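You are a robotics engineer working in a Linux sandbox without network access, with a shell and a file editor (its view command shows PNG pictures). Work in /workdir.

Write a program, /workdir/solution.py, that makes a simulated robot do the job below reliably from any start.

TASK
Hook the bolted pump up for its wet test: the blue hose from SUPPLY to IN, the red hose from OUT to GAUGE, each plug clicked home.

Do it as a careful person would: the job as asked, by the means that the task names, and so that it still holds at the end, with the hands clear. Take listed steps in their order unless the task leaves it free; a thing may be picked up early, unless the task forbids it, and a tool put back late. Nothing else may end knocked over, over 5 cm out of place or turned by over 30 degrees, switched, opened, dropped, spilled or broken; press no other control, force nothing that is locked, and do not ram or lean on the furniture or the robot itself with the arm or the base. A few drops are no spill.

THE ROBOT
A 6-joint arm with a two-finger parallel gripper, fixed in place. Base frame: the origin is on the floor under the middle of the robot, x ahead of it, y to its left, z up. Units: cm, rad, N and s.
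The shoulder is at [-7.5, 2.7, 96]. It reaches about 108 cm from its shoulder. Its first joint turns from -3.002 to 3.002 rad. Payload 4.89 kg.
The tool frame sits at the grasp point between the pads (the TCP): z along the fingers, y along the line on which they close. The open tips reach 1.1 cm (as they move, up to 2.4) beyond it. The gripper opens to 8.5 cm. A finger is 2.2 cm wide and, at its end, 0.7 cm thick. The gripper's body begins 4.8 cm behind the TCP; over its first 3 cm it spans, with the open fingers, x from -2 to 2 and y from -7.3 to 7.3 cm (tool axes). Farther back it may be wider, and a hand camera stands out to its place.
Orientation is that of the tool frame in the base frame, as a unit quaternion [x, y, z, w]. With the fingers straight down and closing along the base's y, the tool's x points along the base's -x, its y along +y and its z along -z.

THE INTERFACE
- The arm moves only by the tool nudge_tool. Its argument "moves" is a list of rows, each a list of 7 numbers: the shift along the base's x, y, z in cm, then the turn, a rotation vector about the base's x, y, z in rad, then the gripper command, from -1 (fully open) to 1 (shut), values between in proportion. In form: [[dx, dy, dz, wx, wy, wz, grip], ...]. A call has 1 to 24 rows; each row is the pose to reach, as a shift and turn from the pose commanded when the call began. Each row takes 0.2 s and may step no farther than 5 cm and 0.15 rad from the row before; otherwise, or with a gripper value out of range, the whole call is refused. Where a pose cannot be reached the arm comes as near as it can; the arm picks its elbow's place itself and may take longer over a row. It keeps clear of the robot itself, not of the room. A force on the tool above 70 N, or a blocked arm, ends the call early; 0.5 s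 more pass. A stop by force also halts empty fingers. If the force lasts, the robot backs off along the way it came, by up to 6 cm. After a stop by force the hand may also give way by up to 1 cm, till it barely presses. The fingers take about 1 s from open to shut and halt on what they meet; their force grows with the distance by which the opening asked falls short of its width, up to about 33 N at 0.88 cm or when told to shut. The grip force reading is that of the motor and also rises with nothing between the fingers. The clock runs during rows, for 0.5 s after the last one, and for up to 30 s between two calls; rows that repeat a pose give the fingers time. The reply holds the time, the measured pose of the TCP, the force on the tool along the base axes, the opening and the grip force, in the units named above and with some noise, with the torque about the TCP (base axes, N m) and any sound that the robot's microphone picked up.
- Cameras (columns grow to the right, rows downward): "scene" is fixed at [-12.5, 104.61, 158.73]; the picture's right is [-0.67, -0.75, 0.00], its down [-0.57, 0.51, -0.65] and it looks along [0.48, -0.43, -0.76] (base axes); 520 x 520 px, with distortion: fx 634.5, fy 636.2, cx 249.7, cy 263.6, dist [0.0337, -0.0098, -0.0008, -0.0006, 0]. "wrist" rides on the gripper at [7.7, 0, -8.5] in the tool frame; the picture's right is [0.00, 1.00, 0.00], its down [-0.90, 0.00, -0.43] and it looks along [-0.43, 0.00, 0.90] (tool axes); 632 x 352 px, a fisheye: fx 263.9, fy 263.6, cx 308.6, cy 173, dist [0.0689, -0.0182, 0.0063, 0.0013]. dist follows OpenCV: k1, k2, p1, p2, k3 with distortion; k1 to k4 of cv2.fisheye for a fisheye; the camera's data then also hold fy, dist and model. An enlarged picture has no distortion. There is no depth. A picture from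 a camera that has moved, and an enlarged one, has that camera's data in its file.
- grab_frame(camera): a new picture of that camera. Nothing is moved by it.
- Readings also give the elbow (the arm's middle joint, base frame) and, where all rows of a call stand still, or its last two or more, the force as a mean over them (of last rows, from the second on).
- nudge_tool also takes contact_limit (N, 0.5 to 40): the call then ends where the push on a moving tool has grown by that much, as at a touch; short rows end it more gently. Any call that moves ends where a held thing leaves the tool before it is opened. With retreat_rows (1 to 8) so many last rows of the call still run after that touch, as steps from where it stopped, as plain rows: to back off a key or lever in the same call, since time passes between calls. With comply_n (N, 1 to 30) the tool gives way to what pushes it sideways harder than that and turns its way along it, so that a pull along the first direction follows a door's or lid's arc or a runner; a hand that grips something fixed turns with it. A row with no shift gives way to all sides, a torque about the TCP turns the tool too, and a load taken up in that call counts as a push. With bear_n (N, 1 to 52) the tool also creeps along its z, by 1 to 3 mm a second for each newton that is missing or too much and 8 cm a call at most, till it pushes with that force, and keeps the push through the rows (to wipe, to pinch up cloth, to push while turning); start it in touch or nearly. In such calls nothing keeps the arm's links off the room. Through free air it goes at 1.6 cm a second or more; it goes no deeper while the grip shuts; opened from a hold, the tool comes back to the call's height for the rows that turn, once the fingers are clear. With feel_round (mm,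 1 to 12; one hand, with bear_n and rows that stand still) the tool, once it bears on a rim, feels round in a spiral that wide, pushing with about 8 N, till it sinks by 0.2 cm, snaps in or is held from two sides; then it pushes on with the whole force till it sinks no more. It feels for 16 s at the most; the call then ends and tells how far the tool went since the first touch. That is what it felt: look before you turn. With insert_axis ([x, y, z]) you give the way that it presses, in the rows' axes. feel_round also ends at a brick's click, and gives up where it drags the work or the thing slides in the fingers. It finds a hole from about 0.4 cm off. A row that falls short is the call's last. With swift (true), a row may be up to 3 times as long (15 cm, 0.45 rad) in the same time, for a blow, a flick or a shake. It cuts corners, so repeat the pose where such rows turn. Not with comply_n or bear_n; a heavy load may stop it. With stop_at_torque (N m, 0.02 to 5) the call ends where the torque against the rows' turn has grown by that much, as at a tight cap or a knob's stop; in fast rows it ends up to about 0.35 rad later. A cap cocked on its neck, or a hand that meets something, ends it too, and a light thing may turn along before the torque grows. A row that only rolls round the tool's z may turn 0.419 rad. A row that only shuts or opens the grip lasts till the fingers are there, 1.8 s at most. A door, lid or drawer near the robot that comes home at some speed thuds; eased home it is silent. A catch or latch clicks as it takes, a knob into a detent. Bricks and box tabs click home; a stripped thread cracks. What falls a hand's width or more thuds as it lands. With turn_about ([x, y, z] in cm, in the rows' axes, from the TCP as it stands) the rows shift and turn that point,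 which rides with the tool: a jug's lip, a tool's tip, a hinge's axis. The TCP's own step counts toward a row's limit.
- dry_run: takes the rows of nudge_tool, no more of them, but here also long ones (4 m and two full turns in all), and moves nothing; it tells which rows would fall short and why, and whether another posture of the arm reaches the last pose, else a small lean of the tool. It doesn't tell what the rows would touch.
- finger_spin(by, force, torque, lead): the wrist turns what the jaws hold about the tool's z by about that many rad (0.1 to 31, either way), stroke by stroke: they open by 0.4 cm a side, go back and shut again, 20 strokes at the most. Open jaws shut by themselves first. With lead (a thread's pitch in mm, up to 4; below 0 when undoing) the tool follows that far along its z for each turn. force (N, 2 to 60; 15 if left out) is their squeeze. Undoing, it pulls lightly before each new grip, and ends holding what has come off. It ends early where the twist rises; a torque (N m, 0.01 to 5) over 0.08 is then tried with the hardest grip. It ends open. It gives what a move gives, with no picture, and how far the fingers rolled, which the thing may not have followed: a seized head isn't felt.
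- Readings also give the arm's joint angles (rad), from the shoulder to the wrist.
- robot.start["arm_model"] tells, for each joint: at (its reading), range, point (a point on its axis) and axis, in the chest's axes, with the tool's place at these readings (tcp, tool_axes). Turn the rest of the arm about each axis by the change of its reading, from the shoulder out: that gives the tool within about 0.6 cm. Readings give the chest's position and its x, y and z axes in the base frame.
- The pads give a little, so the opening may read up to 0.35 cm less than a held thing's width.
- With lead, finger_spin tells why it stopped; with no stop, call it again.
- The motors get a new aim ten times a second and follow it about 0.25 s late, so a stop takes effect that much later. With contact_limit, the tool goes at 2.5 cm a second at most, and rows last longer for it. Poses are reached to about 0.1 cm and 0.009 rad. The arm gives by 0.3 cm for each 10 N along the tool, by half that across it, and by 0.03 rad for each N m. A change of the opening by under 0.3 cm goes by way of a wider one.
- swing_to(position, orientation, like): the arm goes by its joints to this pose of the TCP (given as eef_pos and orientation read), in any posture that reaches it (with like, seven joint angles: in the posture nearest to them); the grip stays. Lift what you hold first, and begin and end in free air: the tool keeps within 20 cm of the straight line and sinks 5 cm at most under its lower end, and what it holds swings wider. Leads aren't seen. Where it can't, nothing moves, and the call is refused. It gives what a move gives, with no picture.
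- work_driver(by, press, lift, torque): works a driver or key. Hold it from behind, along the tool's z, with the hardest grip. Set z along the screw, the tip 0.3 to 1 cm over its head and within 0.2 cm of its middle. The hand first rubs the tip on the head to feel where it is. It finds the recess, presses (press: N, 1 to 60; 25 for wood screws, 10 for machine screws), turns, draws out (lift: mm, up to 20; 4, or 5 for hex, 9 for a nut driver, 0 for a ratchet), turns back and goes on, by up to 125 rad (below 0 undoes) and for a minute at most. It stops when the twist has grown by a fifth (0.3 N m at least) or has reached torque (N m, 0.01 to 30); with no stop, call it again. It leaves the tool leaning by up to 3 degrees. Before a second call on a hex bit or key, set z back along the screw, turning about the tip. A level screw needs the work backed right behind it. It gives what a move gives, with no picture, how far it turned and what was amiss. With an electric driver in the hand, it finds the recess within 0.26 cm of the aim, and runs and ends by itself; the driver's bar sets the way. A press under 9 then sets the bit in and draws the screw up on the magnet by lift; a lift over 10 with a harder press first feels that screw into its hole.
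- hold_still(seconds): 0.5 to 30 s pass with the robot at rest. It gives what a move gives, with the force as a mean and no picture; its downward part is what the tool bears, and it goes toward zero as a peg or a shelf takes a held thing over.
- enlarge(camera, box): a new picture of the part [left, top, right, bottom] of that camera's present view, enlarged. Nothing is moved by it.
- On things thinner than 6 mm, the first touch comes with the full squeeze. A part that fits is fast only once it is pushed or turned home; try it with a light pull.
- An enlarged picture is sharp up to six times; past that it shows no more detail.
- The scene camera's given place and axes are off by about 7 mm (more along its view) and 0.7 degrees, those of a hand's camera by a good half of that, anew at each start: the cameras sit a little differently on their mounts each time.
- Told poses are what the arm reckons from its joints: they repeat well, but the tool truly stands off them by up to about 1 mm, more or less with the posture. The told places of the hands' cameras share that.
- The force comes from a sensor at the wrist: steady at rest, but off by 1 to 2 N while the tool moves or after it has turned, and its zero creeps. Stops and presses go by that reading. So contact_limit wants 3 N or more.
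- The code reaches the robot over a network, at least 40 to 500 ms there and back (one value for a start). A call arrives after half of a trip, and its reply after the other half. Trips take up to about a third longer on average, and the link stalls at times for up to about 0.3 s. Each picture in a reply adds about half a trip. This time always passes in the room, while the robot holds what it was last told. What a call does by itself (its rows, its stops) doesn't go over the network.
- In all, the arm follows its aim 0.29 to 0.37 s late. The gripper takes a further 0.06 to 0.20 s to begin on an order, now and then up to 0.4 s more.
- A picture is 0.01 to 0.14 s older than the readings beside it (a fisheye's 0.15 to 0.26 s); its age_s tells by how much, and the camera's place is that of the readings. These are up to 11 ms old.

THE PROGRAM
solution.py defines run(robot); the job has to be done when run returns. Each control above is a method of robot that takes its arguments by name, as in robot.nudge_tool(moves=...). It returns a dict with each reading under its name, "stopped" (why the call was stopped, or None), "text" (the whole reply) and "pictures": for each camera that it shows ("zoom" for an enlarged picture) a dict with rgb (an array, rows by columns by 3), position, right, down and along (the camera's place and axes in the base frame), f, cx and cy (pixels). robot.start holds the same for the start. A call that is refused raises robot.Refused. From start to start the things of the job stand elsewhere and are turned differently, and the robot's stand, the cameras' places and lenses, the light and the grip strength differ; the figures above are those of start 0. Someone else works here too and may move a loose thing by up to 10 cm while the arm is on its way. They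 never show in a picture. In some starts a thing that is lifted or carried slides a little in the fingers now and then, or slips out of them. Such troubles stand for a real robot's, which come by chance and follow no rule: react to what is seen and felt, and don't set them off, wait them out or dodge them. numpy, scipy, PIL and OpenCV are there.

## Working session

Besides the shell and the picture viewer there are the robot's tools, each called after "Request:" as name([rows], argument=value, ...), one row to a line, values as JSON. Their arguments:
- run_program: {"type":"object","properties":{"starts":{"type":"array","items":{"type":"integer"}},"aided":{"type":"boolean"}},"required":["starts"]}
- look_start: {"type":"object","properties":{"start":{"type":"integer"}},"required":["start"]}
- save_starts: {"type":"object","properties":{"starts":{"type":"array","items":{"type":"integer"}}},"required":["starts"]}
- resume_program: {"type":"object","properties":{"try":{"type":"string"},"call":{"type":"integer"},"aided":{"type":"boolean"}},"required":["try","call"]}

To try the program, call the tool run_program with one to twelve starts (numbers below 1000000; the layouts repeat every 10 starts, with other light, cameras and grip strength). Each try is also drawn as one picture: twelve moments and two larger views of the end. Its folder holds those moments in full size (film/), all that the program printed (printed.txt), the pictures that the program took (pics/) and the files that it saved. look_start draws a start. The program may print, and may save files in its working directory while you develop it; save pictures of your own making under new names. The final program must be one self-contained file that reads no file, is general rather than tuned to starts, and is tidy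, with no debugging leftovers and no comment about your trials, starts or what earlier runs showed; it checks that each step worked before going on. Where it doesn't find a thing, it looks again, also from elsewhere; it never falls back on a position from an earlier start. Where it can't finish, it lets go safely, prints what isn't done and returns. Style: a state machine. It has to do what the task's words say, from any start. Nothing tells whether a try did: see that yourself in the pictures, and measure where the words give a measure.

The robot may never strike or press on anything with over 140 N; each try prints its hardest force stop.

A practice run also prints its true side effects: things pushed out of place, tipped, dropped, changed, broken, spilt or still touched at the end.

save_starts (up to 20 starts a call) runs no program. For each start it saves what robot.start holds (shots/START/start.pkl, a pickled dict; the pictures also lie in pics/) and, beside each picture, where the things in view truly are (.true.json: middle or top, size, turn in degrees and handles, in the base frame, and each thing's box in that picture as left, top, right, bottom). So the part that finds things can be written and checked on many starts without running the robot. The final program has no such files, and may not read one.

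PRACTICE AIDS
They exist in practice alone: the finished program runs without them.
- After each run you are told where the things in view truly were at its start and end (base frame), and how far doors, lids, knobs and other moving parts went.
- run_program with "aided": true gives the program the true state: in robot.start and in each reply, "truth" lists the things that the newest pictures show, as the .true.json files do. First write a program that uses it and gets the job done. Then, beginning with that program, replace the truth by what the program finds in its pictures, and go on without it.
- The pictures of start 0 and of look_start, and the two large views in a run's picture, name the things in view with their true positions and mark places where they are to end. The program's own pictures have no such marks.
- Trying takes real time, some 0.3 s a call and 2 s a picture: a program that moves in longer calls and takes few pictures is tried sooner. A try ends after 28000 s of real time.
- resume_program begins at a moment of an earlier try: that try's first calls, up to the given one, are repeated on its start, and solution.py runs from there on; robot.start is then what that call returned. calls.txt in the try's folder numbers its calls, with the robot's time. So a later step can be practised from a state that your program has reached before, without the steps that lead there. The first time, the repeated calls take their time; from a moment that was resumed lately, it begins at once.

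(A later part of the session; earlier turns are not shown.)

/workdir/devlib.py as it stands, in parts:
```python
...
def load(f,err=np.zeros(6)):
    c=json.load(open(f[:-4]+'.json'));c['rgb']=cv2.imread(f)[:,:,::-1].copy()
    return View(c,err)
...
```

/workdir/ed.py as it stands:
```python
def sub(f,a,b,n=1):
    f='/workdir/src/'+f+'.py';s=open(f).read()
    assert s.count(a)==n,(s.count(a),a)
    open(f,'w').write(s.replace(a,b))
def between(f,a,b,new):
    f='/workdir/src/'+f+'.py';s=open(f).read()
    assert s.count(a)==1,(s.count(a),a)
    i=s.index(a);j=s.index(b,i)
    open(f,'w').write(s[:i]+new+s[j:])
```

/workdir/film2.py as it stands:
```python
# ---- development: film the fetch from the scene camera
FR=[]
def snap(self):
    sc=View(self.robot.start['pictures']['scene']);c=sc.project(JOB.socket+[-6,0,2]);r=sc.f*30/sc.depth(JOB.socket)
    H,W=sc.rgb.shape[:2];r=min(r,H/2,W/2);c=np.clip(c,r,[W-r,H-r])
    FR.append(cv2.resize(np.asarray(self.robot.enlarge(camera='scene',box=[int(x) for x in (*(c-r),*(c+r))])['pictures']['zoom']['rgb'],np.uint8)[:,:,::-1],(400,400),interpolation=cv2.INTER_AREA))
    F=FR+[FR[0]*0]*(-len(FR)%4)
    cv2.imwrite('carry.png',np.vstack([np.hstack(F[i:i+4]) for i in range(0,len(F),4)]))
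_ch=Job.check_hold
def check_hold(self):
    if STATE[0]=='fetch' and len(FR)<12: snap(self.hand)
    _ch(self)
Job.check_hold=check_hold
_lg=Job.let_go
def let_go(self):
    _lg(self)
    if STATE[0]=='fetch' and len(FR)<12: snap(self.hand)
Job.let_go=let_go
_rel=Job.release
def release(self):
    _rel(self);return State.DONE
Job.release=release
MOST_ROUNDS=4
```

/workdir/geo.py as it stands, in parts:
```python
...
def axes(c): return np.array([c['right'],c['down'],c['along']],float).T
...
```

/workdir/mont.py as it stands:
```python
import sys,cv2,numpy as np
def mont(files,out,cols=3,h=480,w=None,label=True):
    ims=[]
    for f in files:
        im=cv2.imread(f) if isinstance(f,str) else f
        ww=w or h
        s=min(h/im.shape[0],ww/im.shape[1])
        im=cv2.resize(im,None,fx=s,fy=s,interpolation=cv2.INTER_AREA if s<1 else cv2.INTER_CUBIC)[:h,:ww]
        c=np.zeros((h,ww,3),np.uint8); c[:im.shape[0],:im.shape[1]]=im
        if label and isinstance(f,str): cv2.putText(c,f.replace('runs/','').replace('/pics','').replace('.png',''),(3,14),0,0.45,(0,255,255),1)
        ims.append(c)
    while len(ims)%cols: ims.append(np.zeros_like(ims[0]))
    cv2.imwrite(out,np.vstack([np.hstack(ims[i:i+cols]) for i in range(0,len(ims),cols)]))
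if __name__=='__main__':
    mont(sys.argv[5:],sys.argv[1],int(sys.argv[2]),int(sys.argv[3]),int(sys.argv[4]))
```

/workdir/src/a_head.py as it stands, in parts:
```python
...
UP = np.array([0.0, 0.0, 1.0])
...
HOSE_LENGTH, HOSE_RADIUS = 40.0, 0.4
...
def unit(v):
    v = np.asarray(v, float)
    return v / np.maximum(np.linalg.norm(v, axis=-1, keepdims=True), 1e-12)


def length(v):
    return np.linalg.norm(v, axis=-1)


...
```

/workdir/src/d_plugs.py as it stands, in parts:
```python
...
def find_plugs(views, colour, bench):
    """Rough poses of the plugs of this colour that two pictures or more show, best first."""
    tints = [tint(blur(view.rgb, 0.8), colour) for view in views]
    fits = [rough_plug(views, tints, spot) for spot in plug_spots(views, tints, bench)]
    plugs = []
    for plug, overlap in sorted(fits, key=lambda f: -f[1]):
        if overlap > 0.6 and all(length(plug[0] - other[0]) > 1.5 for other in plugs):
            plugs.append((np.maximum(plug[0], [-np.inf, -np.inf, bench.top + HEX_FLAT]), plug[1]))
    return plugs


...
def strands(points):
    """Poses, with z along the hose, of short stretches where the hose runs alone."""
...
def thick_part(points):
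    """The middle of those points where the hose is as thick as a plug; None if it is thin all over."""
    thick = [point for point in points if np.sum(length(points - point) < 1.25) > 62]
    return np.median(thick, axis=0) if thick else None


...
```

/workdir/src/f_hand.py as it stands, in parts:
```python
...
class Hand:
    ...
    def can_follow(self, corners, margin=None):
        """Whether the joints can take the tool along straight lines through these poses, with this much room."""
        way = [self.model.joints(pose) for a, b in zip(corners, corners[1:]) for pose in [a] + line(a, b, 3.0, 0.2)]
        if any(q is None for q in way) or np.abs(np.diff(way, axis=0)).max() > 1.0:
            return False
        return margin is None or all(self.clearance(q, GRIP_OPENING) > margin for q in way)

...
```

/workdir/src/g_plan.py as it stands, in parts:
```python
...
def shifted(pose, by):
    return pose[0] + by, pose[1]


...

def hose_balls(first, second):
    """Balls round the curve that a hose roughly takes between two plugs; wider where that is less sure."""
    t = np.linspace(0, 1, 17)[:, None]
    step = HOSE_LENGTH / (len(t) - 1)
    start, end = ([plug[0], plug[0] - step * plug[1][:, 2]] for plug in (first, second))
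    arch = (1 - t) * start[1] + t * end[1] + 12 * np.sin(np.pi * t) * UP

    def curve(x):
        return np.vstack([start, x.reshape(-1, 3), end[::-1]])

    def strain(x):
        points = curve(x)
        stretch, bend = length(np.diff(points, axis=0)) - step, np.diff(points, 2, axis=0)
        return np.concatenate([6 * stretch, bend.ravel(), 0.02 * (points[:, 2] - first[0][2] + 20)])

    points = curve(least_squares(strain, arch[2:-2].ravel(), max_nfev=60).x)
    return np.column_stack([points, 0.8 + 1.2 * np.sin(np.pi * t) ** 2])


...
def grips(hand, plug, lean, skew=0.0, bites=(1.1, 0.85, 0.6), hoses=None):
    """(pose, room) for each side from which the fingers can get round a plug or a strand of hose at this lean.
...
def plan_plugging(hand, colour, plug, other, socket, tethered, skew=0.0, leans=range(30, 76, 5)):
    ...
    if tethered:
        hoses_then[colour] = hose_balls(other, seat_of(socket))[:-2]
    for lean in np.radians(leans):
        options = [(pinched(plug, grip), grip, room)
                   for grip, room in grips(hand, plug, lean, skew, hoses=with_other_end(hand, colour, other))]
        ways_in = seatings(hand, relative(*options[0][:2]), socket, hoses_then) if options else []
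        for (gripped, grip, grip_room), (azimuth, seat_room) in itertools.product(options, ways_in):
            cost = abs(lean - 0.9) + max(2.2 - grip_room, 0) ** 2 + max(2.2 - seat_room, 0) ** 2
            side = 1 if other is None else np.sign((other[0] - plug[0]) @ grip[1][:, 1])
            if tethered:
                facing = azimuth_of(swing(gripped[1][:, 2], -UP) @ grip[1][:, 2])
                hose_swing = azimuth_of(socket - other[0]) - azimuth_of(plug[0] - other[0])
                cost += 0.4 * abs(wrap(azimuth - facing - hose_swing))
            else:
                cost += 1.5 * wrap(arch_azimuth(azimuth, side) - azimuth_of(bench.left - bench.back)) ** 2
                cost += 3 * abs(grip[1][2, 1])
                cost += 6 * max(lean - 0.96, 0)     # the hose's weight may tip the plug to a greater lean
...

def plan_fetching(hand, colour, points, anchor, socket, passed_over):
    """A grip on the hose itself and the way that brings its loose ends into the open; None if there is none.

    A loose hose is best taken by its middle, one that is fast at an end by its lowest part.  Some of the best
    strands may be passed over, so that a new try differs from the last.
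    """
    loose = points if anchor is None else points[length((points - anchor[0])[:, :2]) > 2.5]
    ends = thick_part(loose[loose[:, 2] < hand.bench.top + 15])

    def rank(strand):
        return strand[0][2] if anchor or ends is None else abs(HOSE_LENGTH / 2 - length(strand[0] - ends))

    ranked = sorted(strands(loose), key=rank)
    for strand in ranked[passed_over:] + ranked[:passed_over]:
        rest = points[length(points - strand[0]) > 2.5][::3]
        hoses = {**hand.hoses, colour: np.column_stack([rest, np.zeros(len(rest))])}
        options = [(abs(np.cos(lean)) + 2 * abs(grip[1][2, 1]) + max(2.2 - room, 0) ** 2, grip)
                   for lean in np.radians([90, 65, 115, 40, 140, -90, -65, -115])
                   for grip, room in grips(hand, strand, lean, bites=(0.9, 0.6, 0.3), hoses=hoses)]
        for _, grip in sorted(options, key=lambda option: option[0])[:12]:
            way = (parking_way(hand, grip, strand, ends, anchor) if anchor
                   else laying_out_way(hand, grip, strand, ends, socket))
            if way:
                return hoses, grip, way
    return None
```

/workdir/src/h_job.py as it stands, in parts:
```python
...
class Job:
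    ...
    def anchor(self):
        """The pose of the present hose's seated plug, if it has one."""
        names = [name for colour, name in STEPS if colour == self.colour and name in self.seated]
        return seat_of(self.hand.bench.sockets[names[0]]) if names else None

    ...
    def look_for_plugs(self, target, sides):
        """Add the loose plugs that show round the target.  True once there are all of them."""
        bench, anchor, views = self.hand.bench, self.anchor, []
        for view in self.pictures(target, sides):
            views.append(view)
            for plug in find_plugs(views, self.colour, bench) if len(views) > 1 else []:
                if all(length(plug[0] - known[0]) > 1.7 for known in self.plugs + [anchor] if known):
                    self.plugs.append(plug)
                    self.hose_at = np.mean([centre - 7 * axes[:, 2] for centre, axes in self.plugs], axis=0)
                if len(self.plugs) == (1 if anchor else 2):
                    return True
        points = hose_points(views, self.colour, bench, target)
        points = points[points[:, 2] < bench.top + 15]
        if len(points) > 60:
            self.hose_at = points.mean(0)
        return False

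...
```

View /workdir/v/m.png

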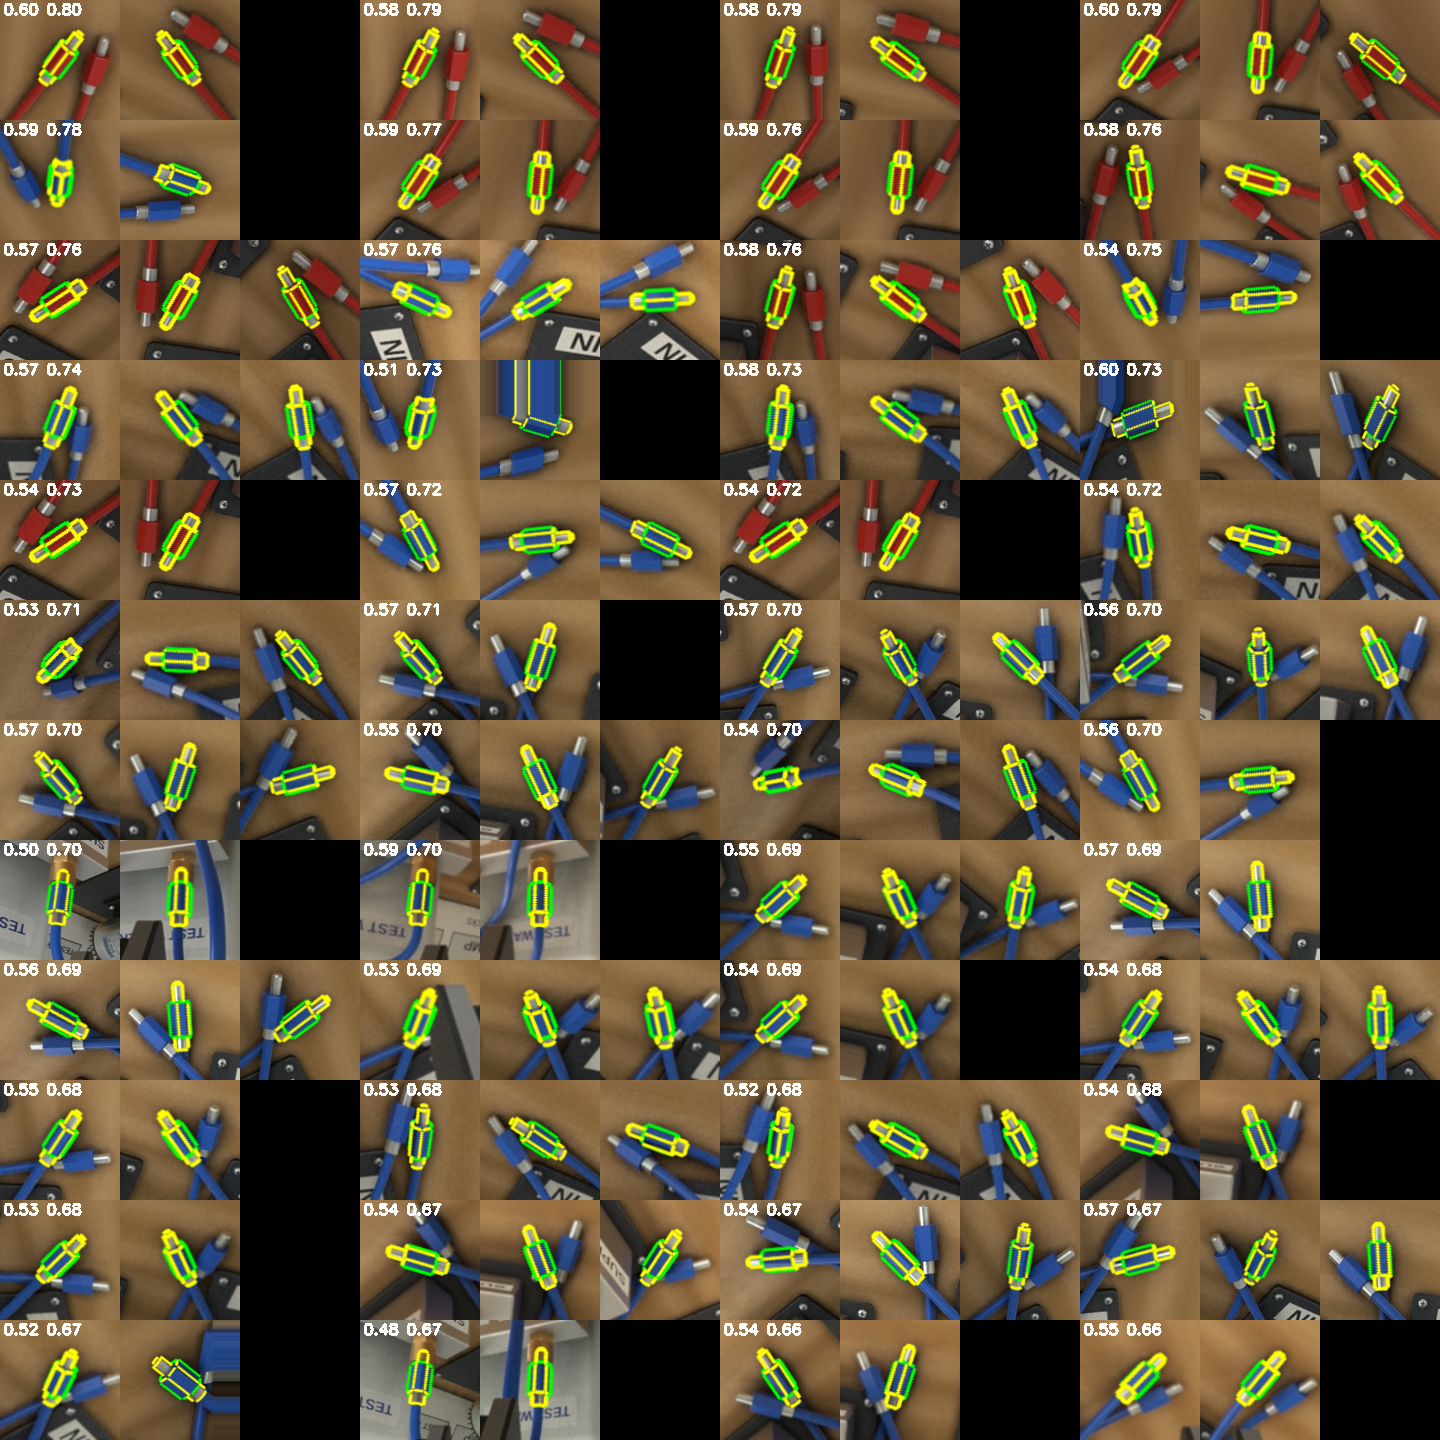

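```bash
cd /workdir && python - <<'E'
from ed import *
import pickle,numpy as np
from mont import mont
O=pickle.load(open('v/o0.pkl','rb'))+pickle.load(open('v/o1.pkl','rb'))
I=[o[2] for o in sorted(O,key=lambda o:-o[1]) if o[2] is not None];mont(I[48:],'v/m2.png',4,120,360)
sub('d_plugs','APART','0.3')
sub('d_plugs','overlap > 0.6 and','overlap > 0.65 and')
sub('g_plan','np.sign((other[0] - plug[0]) @ grip[1][:, 1])','np.sign((tail_of(other) - tail_of(plug)) @ grip[1][:, 1])')
sub('g_plan','''def hose_balls(''','''def tail_of(plug):
    """About where the hose runs a good way behind a plug."""
    return plug[0] - 7 * plug[1][:, 2]


def hose_balls(''')
sub('h_job','np.mean([centre - 7 * axes[:, 2] for centre, axes in self.plugs], axis=0)','np.mean([tail_of(each) for each in self.plugs], axis=0)')
s=open('src/g_plan.py').read()
i=s.index('def plan_fetching(')
s=s[:i]+'''def spreading_way(hand, grip, strand, ends, middle):
    """Corners of the way that draws one leg of a lying hose away from the other."""
    across = unit(np.cross(strand[1][:, 2], UP))
    off_middle = (strand[0] - middle) @ across
    shift = 6 * np.sign(off_middle) * across
    way = [shifted(grip, 2.5 * UP), shifted(grip, 2.5 * UP + shift), shifted(grip, shift)]
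    stays_in_the_open = all(3 < (hand.bench.middle - p - shift) @ hand.bench.back < 20 for p in (strand[0], ends))
    return way if abs(off_middle) > 1 and stays_in_the_open and hand.can_follow([grip] + way[:2], 0.0) else None


def plan_fetching(hand, colour, points, anchor, socket, earlier_tries):
    """A grip on the hose itself and the way that brings its loose ends into the open; None if there is none.

    A hose that is fast at one end is parked by its lowest part.  A loose one is in turn spread by a leg and
    laid out by its middle.  Each try passes over one more of the best strands, so that it differs from the last.
    """
    loose = points if anchor is None else points[length((points - anchor[0])[:, :2]) > 2.5]
    ends = thick_part(loose[loose[:, 2] < hand.bench.top + 15])

    def first_plan(rank, way_of, *aims):
        ranked = sorted(strands(loose), key=lambda strand: rank(strand[0]))
        for strand in ranked[earlier_tries:] + ranked[:earlier_tries]:
            rest = points[length(points - strand[0]) > 2.5][::3]
            hoses = {**hand.hoses, colour: np.insert(rest, 3, 0.0, axis=1)}
            options = [(abs(np.cos(lean)) + 2 * abs(grip[1][2, 1]) + max(2.2 - room, 0) ** 2, grip)
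                       for lean in np.radians([90, 65, 115, 40, 140, -90, -65, -115])
                       for grip, room in grips(hand, strand, lean, bites=(0.9, 0.6, 0.3), hoses=hoses)]
            for _, grip in sorted(options, key=lambda option: option[0])[:12]:
                way = way_of(hand, grip, strand, ends, *aims)
                if way:
                    return hoses, grip, way
        return None

    if anchor:
        return first_plan(lambda point: point[2], parking_way, anchor)
    if ends is None:
        return first_plan(lambda point: point[2], laying_out_way, socket)
    spread = earlier_tries % 2 == 0 and first_plan(lambda point: abs(7 - length(point - ends)), spreading_way,
                                                   loose.mean(0))
    return spread or first_plan(lambda point: abs(HOSE_LENGTH / 2 - length(point - ends)), laying_out_way, socket)


'''
open('src/g_plan.py','w').write(s)
E
python t19.py 43.15:29; grep -n " 45[01]\.[0-9] s" runs/043_start15/calls.txt; python mkres.py 43.15 SUPPLY,IN film2.py
```

```text
43.15:29 802 15 0.5s [[38.51 86.   75.16]]
178:178 451.1 s nudge_tool
```

View /workdir/v/m2.png

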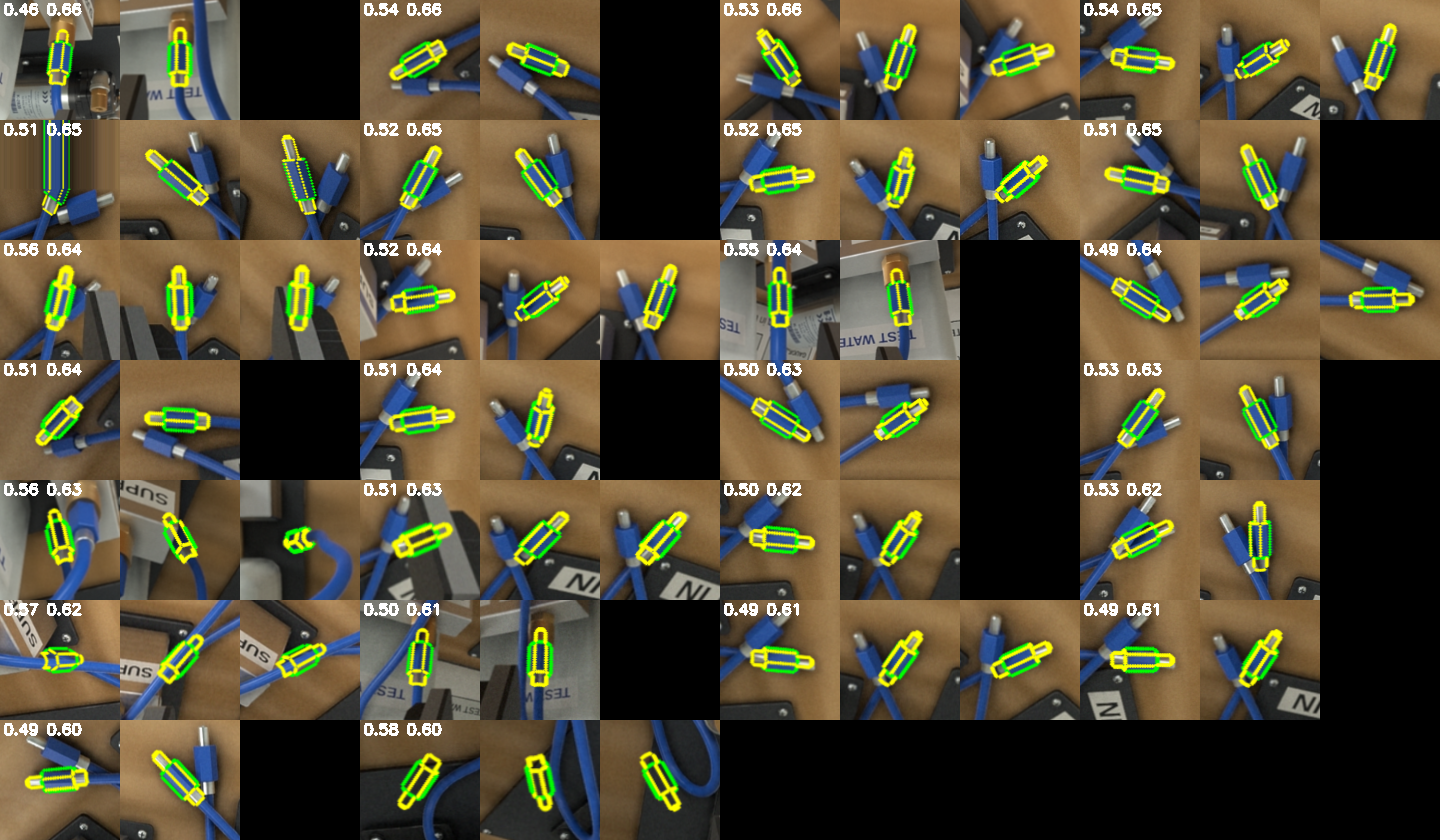

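View /workdir/v/m.png

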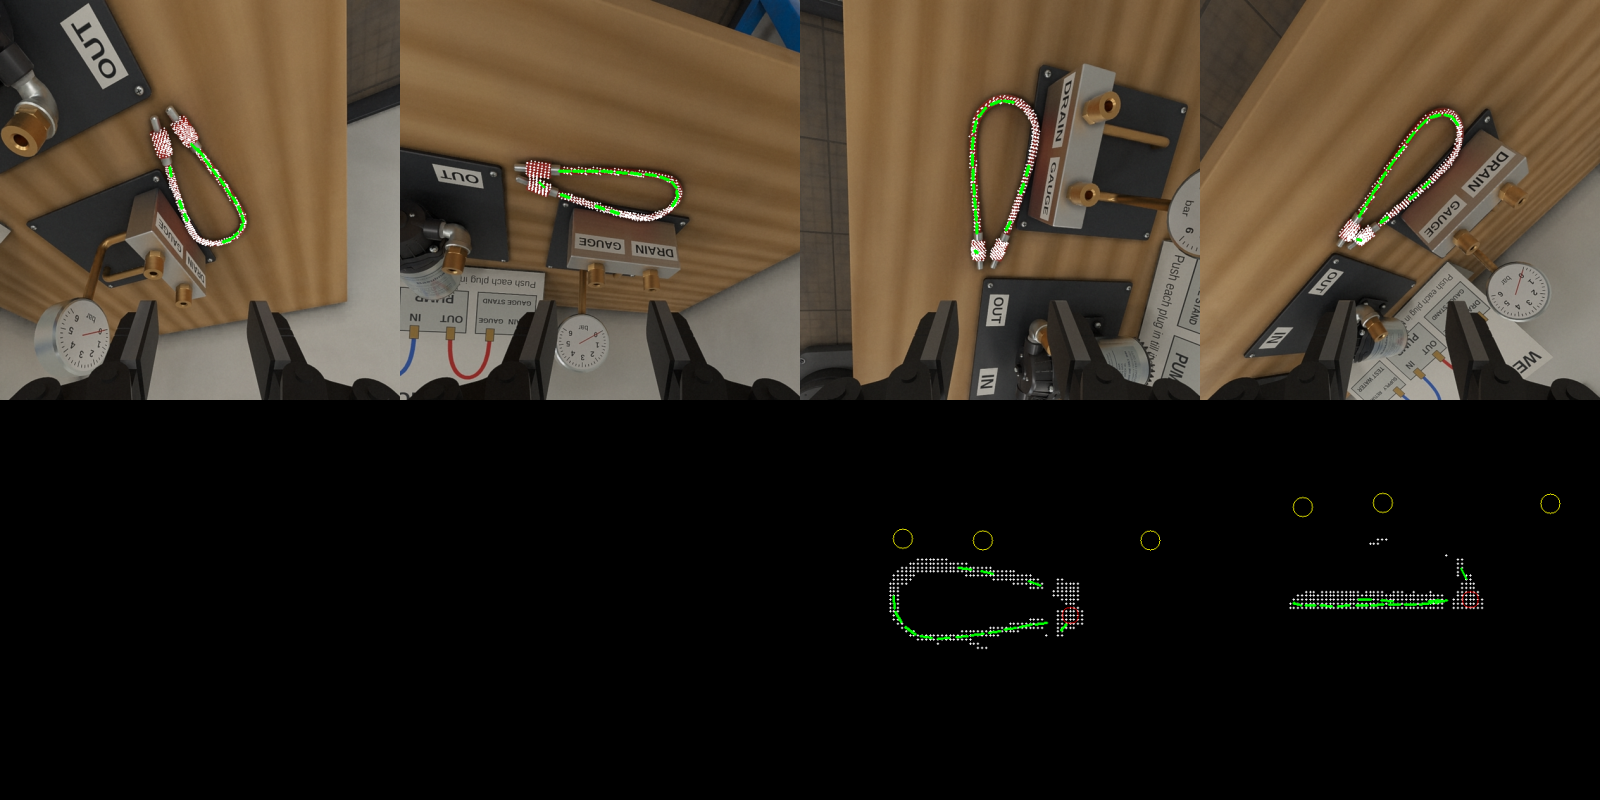

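```bash
cd /workdir && ls && wc -l src/*.py && cat src/a_head.py src/b_view.py src/c_sockets.py
```

```text
base.py
dev.py
devlib.py
e1.py
e2.py
e3.py
e4.py
e5.py
e6.py
e7.py
e8.py
e9.py
ed.py
film.py
film2.py
geo.py
inj.py
m1.py
mkres.py
mont.py
park.py
pics
runs
shots
show.py
solution.py
src
start0
stop1.py
t1.py
t10.py
t11.py
t12.py
t13.py
t14.py
t15.py
t16.py
t17.py
t18.py
t19.py
t2.py
t20.py
t21.py
t22.py
t23.py
t24.py
t25.py
t26.py
t27.py
t28.py
t29.py
t3.py
t4.py
t5.py
t6.py
t7.py
t8.py
t9.py
v
  106 src/a_head.py
   63 src/b_view.py
  109 src/c_sockets.py
  310 src/d_plugs.py
  139 src/e_world.py
  179 src/f_hand.py
  338 src/g_plan.py
  442 src/h_job.py
 1686 total
"""Hook the pump up for its wet test: blue hose SUPPLY to IN, red hose OUT to GAUGE.

Units are cm, rad, N and s.  A pose is a pair (position, rotation matrix) in the base frame.
"""
import itertools
from collections import Counter, namedtuple
from enum import Enum, auto

import cv2
import numpy as np
from scipy import ndimage
from scipy.optimize import least_squares
from scipy.spatial import KDTree
from scipy.spatial.transform import Rotation

UP = np.array([0.0, 0.0, 1.0])

# The job, and the sockets from right to left as the hook-up chart draws them.
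STEPS = (("blue", "SUPPLY"), ("blue", "IN"), ("red", "OUT"), ("red", "GAUGE"))
SOCKET_NAMES = ("RETURN", "SUPPLY", "IN", "OUT", "GAUGE", "DRAIN")

# Sizes of the parts.
USUAL_BENCH_HEIGHT = 74.0       # only aims the first pictures; the height is then measured
SOCKET_HEIGHT = 10.85           # rim above the bench
SOCKET_RADIUS = 1.065
MANIFOLD_SPAN, PUMP_SPAN = 7.6, 13.7
HEX_HALF, HEX_RADIUS, HEX_FLAT = 1.3, 0.918, 0.795
NOSE_END, NOSE_RADIUS, NOSE_CHAMFER = 2.7, 0.4, 0.12    # ends count from the middle of the hexagon
FERRULE_END, FERRULE_RADIUS = -2.3, 0.55
HOSE_LENGTH, HOSE_RADIUS = 40.0, 0.4

# Sizes of the robot.
FULL_OPENING, GRIP_OPENING = 8.5, 4.2
FINGER_HALF_WIDTH = 1.1
STAND_RADIUS = 10.0
PAD_GIVE = 0.03                 # the opening reads this much less than a held plug's width

STAND_OFF = 5.0                 # the fingers wait this far from a plug
HOVER = 3.0                     # a plug waits this far above its seat
ON_RIM = NOSE_END - HEX_HALF    # at this height over its seat a plug's nose meets the socket
ENTERED = 1.1                   # and below this it is in the bore
TEST_PULL = 5.0                 # a plug that is home stands this pull
LEAST_OUTLINE = 0.45            # so much of a plug's outline must show where it is taken to be
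MOST_ROUNDS = 14                # of finding and gripping, for each plug
CLICKS = ("snap", "click")

# Where to look for the sockets: ahead and left of the point that the scene camera is aimed at.
SURVEY_SPOTS = ((4, -22), (4, -8), (4, 8), (4, 22), (10, 34), (10, 0), (10, -34), (10, -46), (16, -15), (16, 15))


# ---------------------------------------------------------------- geometry

def unit(v):
    v = np.asarray(v, float)
    return v / np.maximum(np.linalg.norm(v, axis=-1, keepdims=True), 1e-12)


def length(v):
    return np.linalg.norm(v, axis=-1)


def turn(rotvec):
    return Rotation.from_rotvec(rotvec).as_matrix()


def turn_between(start, end):
    return Rotation.from_matrix(end @ start.T).as_rotvec()


def swing(a, b):
    """The shortest rotation that takes the unit vector a to b."""
    axis = np.cross(a, b)
    return turn(unit(axis) * np.arctan2(length(axis), a @ b))


def angle(a, b):
    return np.arccos(np.clip(unit(a) @ unit(b), -1, 1))


def heading(azimuth, dip=0.0):
    """The unit vector with this compass direction that points down by dip."""
    return np.array([np.cos(azimuth) * np.cos(dip), np.sin(azimuth) * np.cos(dip), -np.sin(dip)])


def azimuth_of(v):
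    return np.arctan2(v[1], v[0])


def wrap(a):
    return (a + np.pi) % (2 * np.pi) - np.pi


def frame(z, towards_x):
    """A rotation matrix with this z axis whose x axis leans as near to towards_x as it can."""
    z = unit(z)
    y = unit(np.cross(z, towards_x))
    return np.column_stack([np.cross(y, z), y, z])


def line(start, end, step, turn_step=0.12):
    """Poses along the straight way from start to end, without the start."""
    shift, rotvec = end[0] - start[0], turn_between(start[1], end[1])
    n = max(1, int(np.ceil(max(length(shift) / step, length(rotvec) / turn_step))))
    return [(start[0] + shift * k / n, turn(rotvec * k / n) @ start[1]) for k in range(1, n + 1)]


# ---------------------------------------------------------------- pictures

class View:
    """An enlarged (distortion-free) picture with the pose of its camera."""

    def __init__(self, picture, mount_error=np.zeros(6)):
        self.rgb = np.asarray(picture["rgb"], np.float32)
        self.f = picture["f"]
        self.centre = np.array([picture["cx"], picture["cy"]])
        self.told_position = np.array(picture["position"], float)
        self.told_axes = frame(picture["along"], picture["right"])
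        self.correct(mount_error)

    def correct(self, mount_error):
        """Allow for the shift and turn (camera axes) by which the camera sits off its told place."""
        self.position = self.told_position + self.told_axes @ mount_error[:3]
        self.axes = self.told_axes @ turn(mount_error[3:])

    def depth(self, points):
        return (points - self.position) @ self.axes[:, 2]

    def project(self, points):
        local = (points - self.position) @ self.axes
        return self.centre + self.f * local[..., :2] / np.maximum(local[..., 2:], 1e-3)

    def rays(self, pixels):
        flat = (np.asarray(pixels, float) - self.centre) / self.f
        return unit(flat @ self.axes[:, :2].T + self.axes[:, 2])

    def on_level(self, pixels, z):
        rays = self.rays(pixels)
        return self.position + rays * (z - self.position[2]) / np.minimum(rays[..., 2:], -1e-3)

    def contains(self, pixels, margin=0.0):
        size = np.array(self.rgb.shape[1::-1]) - 1
        return np.all((pixels >= margin) & (pixels <= size - margin), axis=-1)


def sample(image, pixels):
    """Values of an image at an array of (column, row) places; zero outside it."""
    grid = np.clip(pixels, -1e4, 1e4).astype(np.float32).reshape(pixels.shape[0], -1, 2)
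    values = cv2.remap(image, grid, None, cv2.INTER_LINEAR, borderMode=cv2.BORDER_CONSTANT)
    return values.reshape(pixels.shape[:-1] + image.shape[2:])


def blur(image, sigma):
    return cv2.GaussianBlur(image, (0, 0), sigma)


def peaks(score, threshold, size):
    """(column, row) of the local maxima of a score image, best first."""
    top = (score > threshold) & (score == ndimage.maximum_filter(score, size))
    spots = cv2.connectedComponentsWithStats(top.astype(np.uint8))[3][1:]
    return sorted(spots, key=lambda s: -score[int(round(s[1])), int(round(s[0]))])


def meeting_point(origins, rays):
    """The point nearest to all rays, and by how much each ray misses it."""
    across = np.eye(3) - rays[:, :, None] * rays[:, None, :]
    point = np.linalg.lstsq(across.sum(0), np.einsum("nij,nj->i", across, origins), rcond=None)[0]
    return point, length(np.cross(point - origins, rays))


# ---------------------------------------------------------------- finding the sockets

def circle(count):
    angles = np.arange(count) * 2 * np.pi / count
    return np.column_stack([np.cos(angles), np.sin(angles), np.zeros(count)])


def socket_rays(view, z):
    """Rays to whatever looks like a level brass ring round a dark bore at about the height z."""
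    per_cm, half = 12, 42
    corner = view.on_level(view.centre, z) - [half, half, 0]
    steps = np.arange(2 * half * per_cm) / per_cm
    level = corner + np.stack(np.broadcast_arrays(steps[None, :], steps[:, None], 0.0), axis=-1)
    plan = blur(sample(view.rgb, view.project(level)), 0.7)
    red = plan[..., 0]
    warmth = (red - plan[..., 2]) / (red + 10)
    ring = np.zeros((2 * per_cm + 1,) * 2, np.uint8)
    cv2.circle(ring, (per_cm, per_cm), round(0.8 * per_cm), 1)
    dimmest = cv2.erode(red, ring)
    score = (dimmest - blur(red, 1.2)) / (dimmest + 20)
    score[cv2.erode(warmth, ring) < 0.2] = 0
    return [unit(corner + np.append(spot, 0) / per_cm - view.position)
            for spot in peaks(score, 0.2, 2 * per_cm)[:12]]


def socket_candidates(sightings, z):
    """Places near the height z where rays of several pictures meet, with the count of those rays."""
    if len(sightings) < 2:
        return []
    origins, rays = map(np.array, zip(*sightings))
    found = []
    for i, j in itertools.combinations(range(len(rays)), 2):
        if length(origins[i] - origins[j]) < 4:
            continue
        point, miss = meeting_point(origins[[i, j]], rays[[i, j]])
        if miss.max() < 0.4 and abs(point[2] - z) < 6:
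            agree = length(np.cross(point - origins, rays)) < 0.5
            found.append((meeting_point(origins[agree], rays[agree])[0], agree.sum()))
    distinct = []
    for point, votes in sorted(found, key=lambda f: -f[1]):
        if all(length(point - other) > 1.5 for other, _ in distinct):
            distinct.append((point, votes))
    return distinct


def socket_row(candidates):
    """Name the six sockets: three pairs (tank, pump, gauge stand) side by side at one height."""
    def pairs(span):
        return [(a, b) for a, b in itertools.permutations(candidates, 2)
                if np.cross(a[0], b[0])[2] > 0 and abs(length(b[0] - a[0]) - span) < 0.8]

    best, best_votes = None, 0
    for tank, pump, stand in itertools.product(pairs(MANIFOLD_SPAN), pairs(PUMP_SPAN), pairs(MANIFOLD_SPAN)):
        points, votes = map(np.array, zip(*tank, *pump, *stand))
        gaps = np.diff(points, axis=0)
        in_line = np.all(unit(gaps) @ unit(gaps[2]) > 0.85)
        side_by_side = all(11 < length(gap) < 26 for gap in gaps[1::2])
        if in_line and side_by_side and np.ptp(points[:, 2]) < 2 and votes.sum() > best_votes:
            best, best_votes = dict(zip(SOCKET_NAMES, points)), votes.sum()
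    return best


def rim_of(view, guess):
    """Where a close picture shows the middle of a socket's rim, with the distance that its size gives."""
    per_cm, half = 50, 2.6
    steps = np.arange(-half, half, 1 / per_cm)
    level = guess + np.stack(np.broadcast_arrays(steps[None, :], steps[:, None], 0.0), axis=-1)
    plan = blur(sample(blur(view.rgb, 0.8), view.project(level)), 1.0)
    ring = np.zeros((2 * per_cm + 1,) * 2, np.float32)
    cv2.circle(ring, (per_cm, per_cm), round(0.82 * per_cm), 1, round(0.28 * per_cm))
    mean, square = (cv2.filter2D(plan ** power, -1, ring / ring.sum()) for power in (1, 2))
    unevenness = np.sqrt(np.maximum(square - mean ** 2, 0).sum(-1))
    spots = peaks((mean - blur(plan, 0.15 * per_cm))[..., 1] / (unevenness + 6), 1.0, per_cm)
    if not spots:
        return None
    middle, radius = spots[0] / per_cm, SOCKET_RADIUS
    spokes = circle(120)[:, :2]
    for reach in (0.2, 0.1, 0.06):
        radii = radius + np.arange(-reach, reach, 0.01)
        profiles = sample(plan, (middle + spokes[:, None] * radii[:, None]) * per_cm)
        slope = length(ndimage.gaussian_filter1d(profiles, 1.5, axis=1, order=1, mode="nearest"))
        edge = middle + spokes * radii[slope.argmax(1), None]
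        fit = least_squares(lambda c: length(edge - c[:2]) - c[2], [*middle, radius], loss="cauchy", f_scale=0.015)
        middle, radius = fit.x[:2], fit.x[2]
    if np.mean(np.abs(fit.fun) < 0.025) < 0.6 or abs(radius / SOCKET_RADIUS - 1) > 0.15:
        return None
    seen = guess + np.append(middle - half, 0) - view.position
    return view.position + seen * SOCKET_RADIUS / radius


def adjust(sockets, sightings):
    """Fit the sockets' places and the camera's mounting error to sightings from many wrist angles.

    A sighting is (socket name, view, the rim's middle in that camera's axes).
    """
    def misfit(x):
        places = dict(zip(sockets, x[6:].reshape(-1, 3)))
        errors = [x[:3] / [0.4, 0.4, 1.0], x[3:6] / 0.006]
        errors += [(places[name] - sockets[name]) / 10 for name in sockets]
        for name, view, local in sightings:
            view.correct(x[:6])
            error = (places[name] - view.position) @ view.axes - local
            errors.append((error - 0.6 * unit(local) * (error @ unit(local))) / 0.05)
        return np.concatenate(errors)

    fit = least_squares(misfit, np.concatenate([np.zeros(6), *sockets.values()]), loss="soft_l1", f_scale=2.0)
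    return dict(zip(sockets, fit.x[6:].reshape(-1, 3))), fit.x[:6]
```

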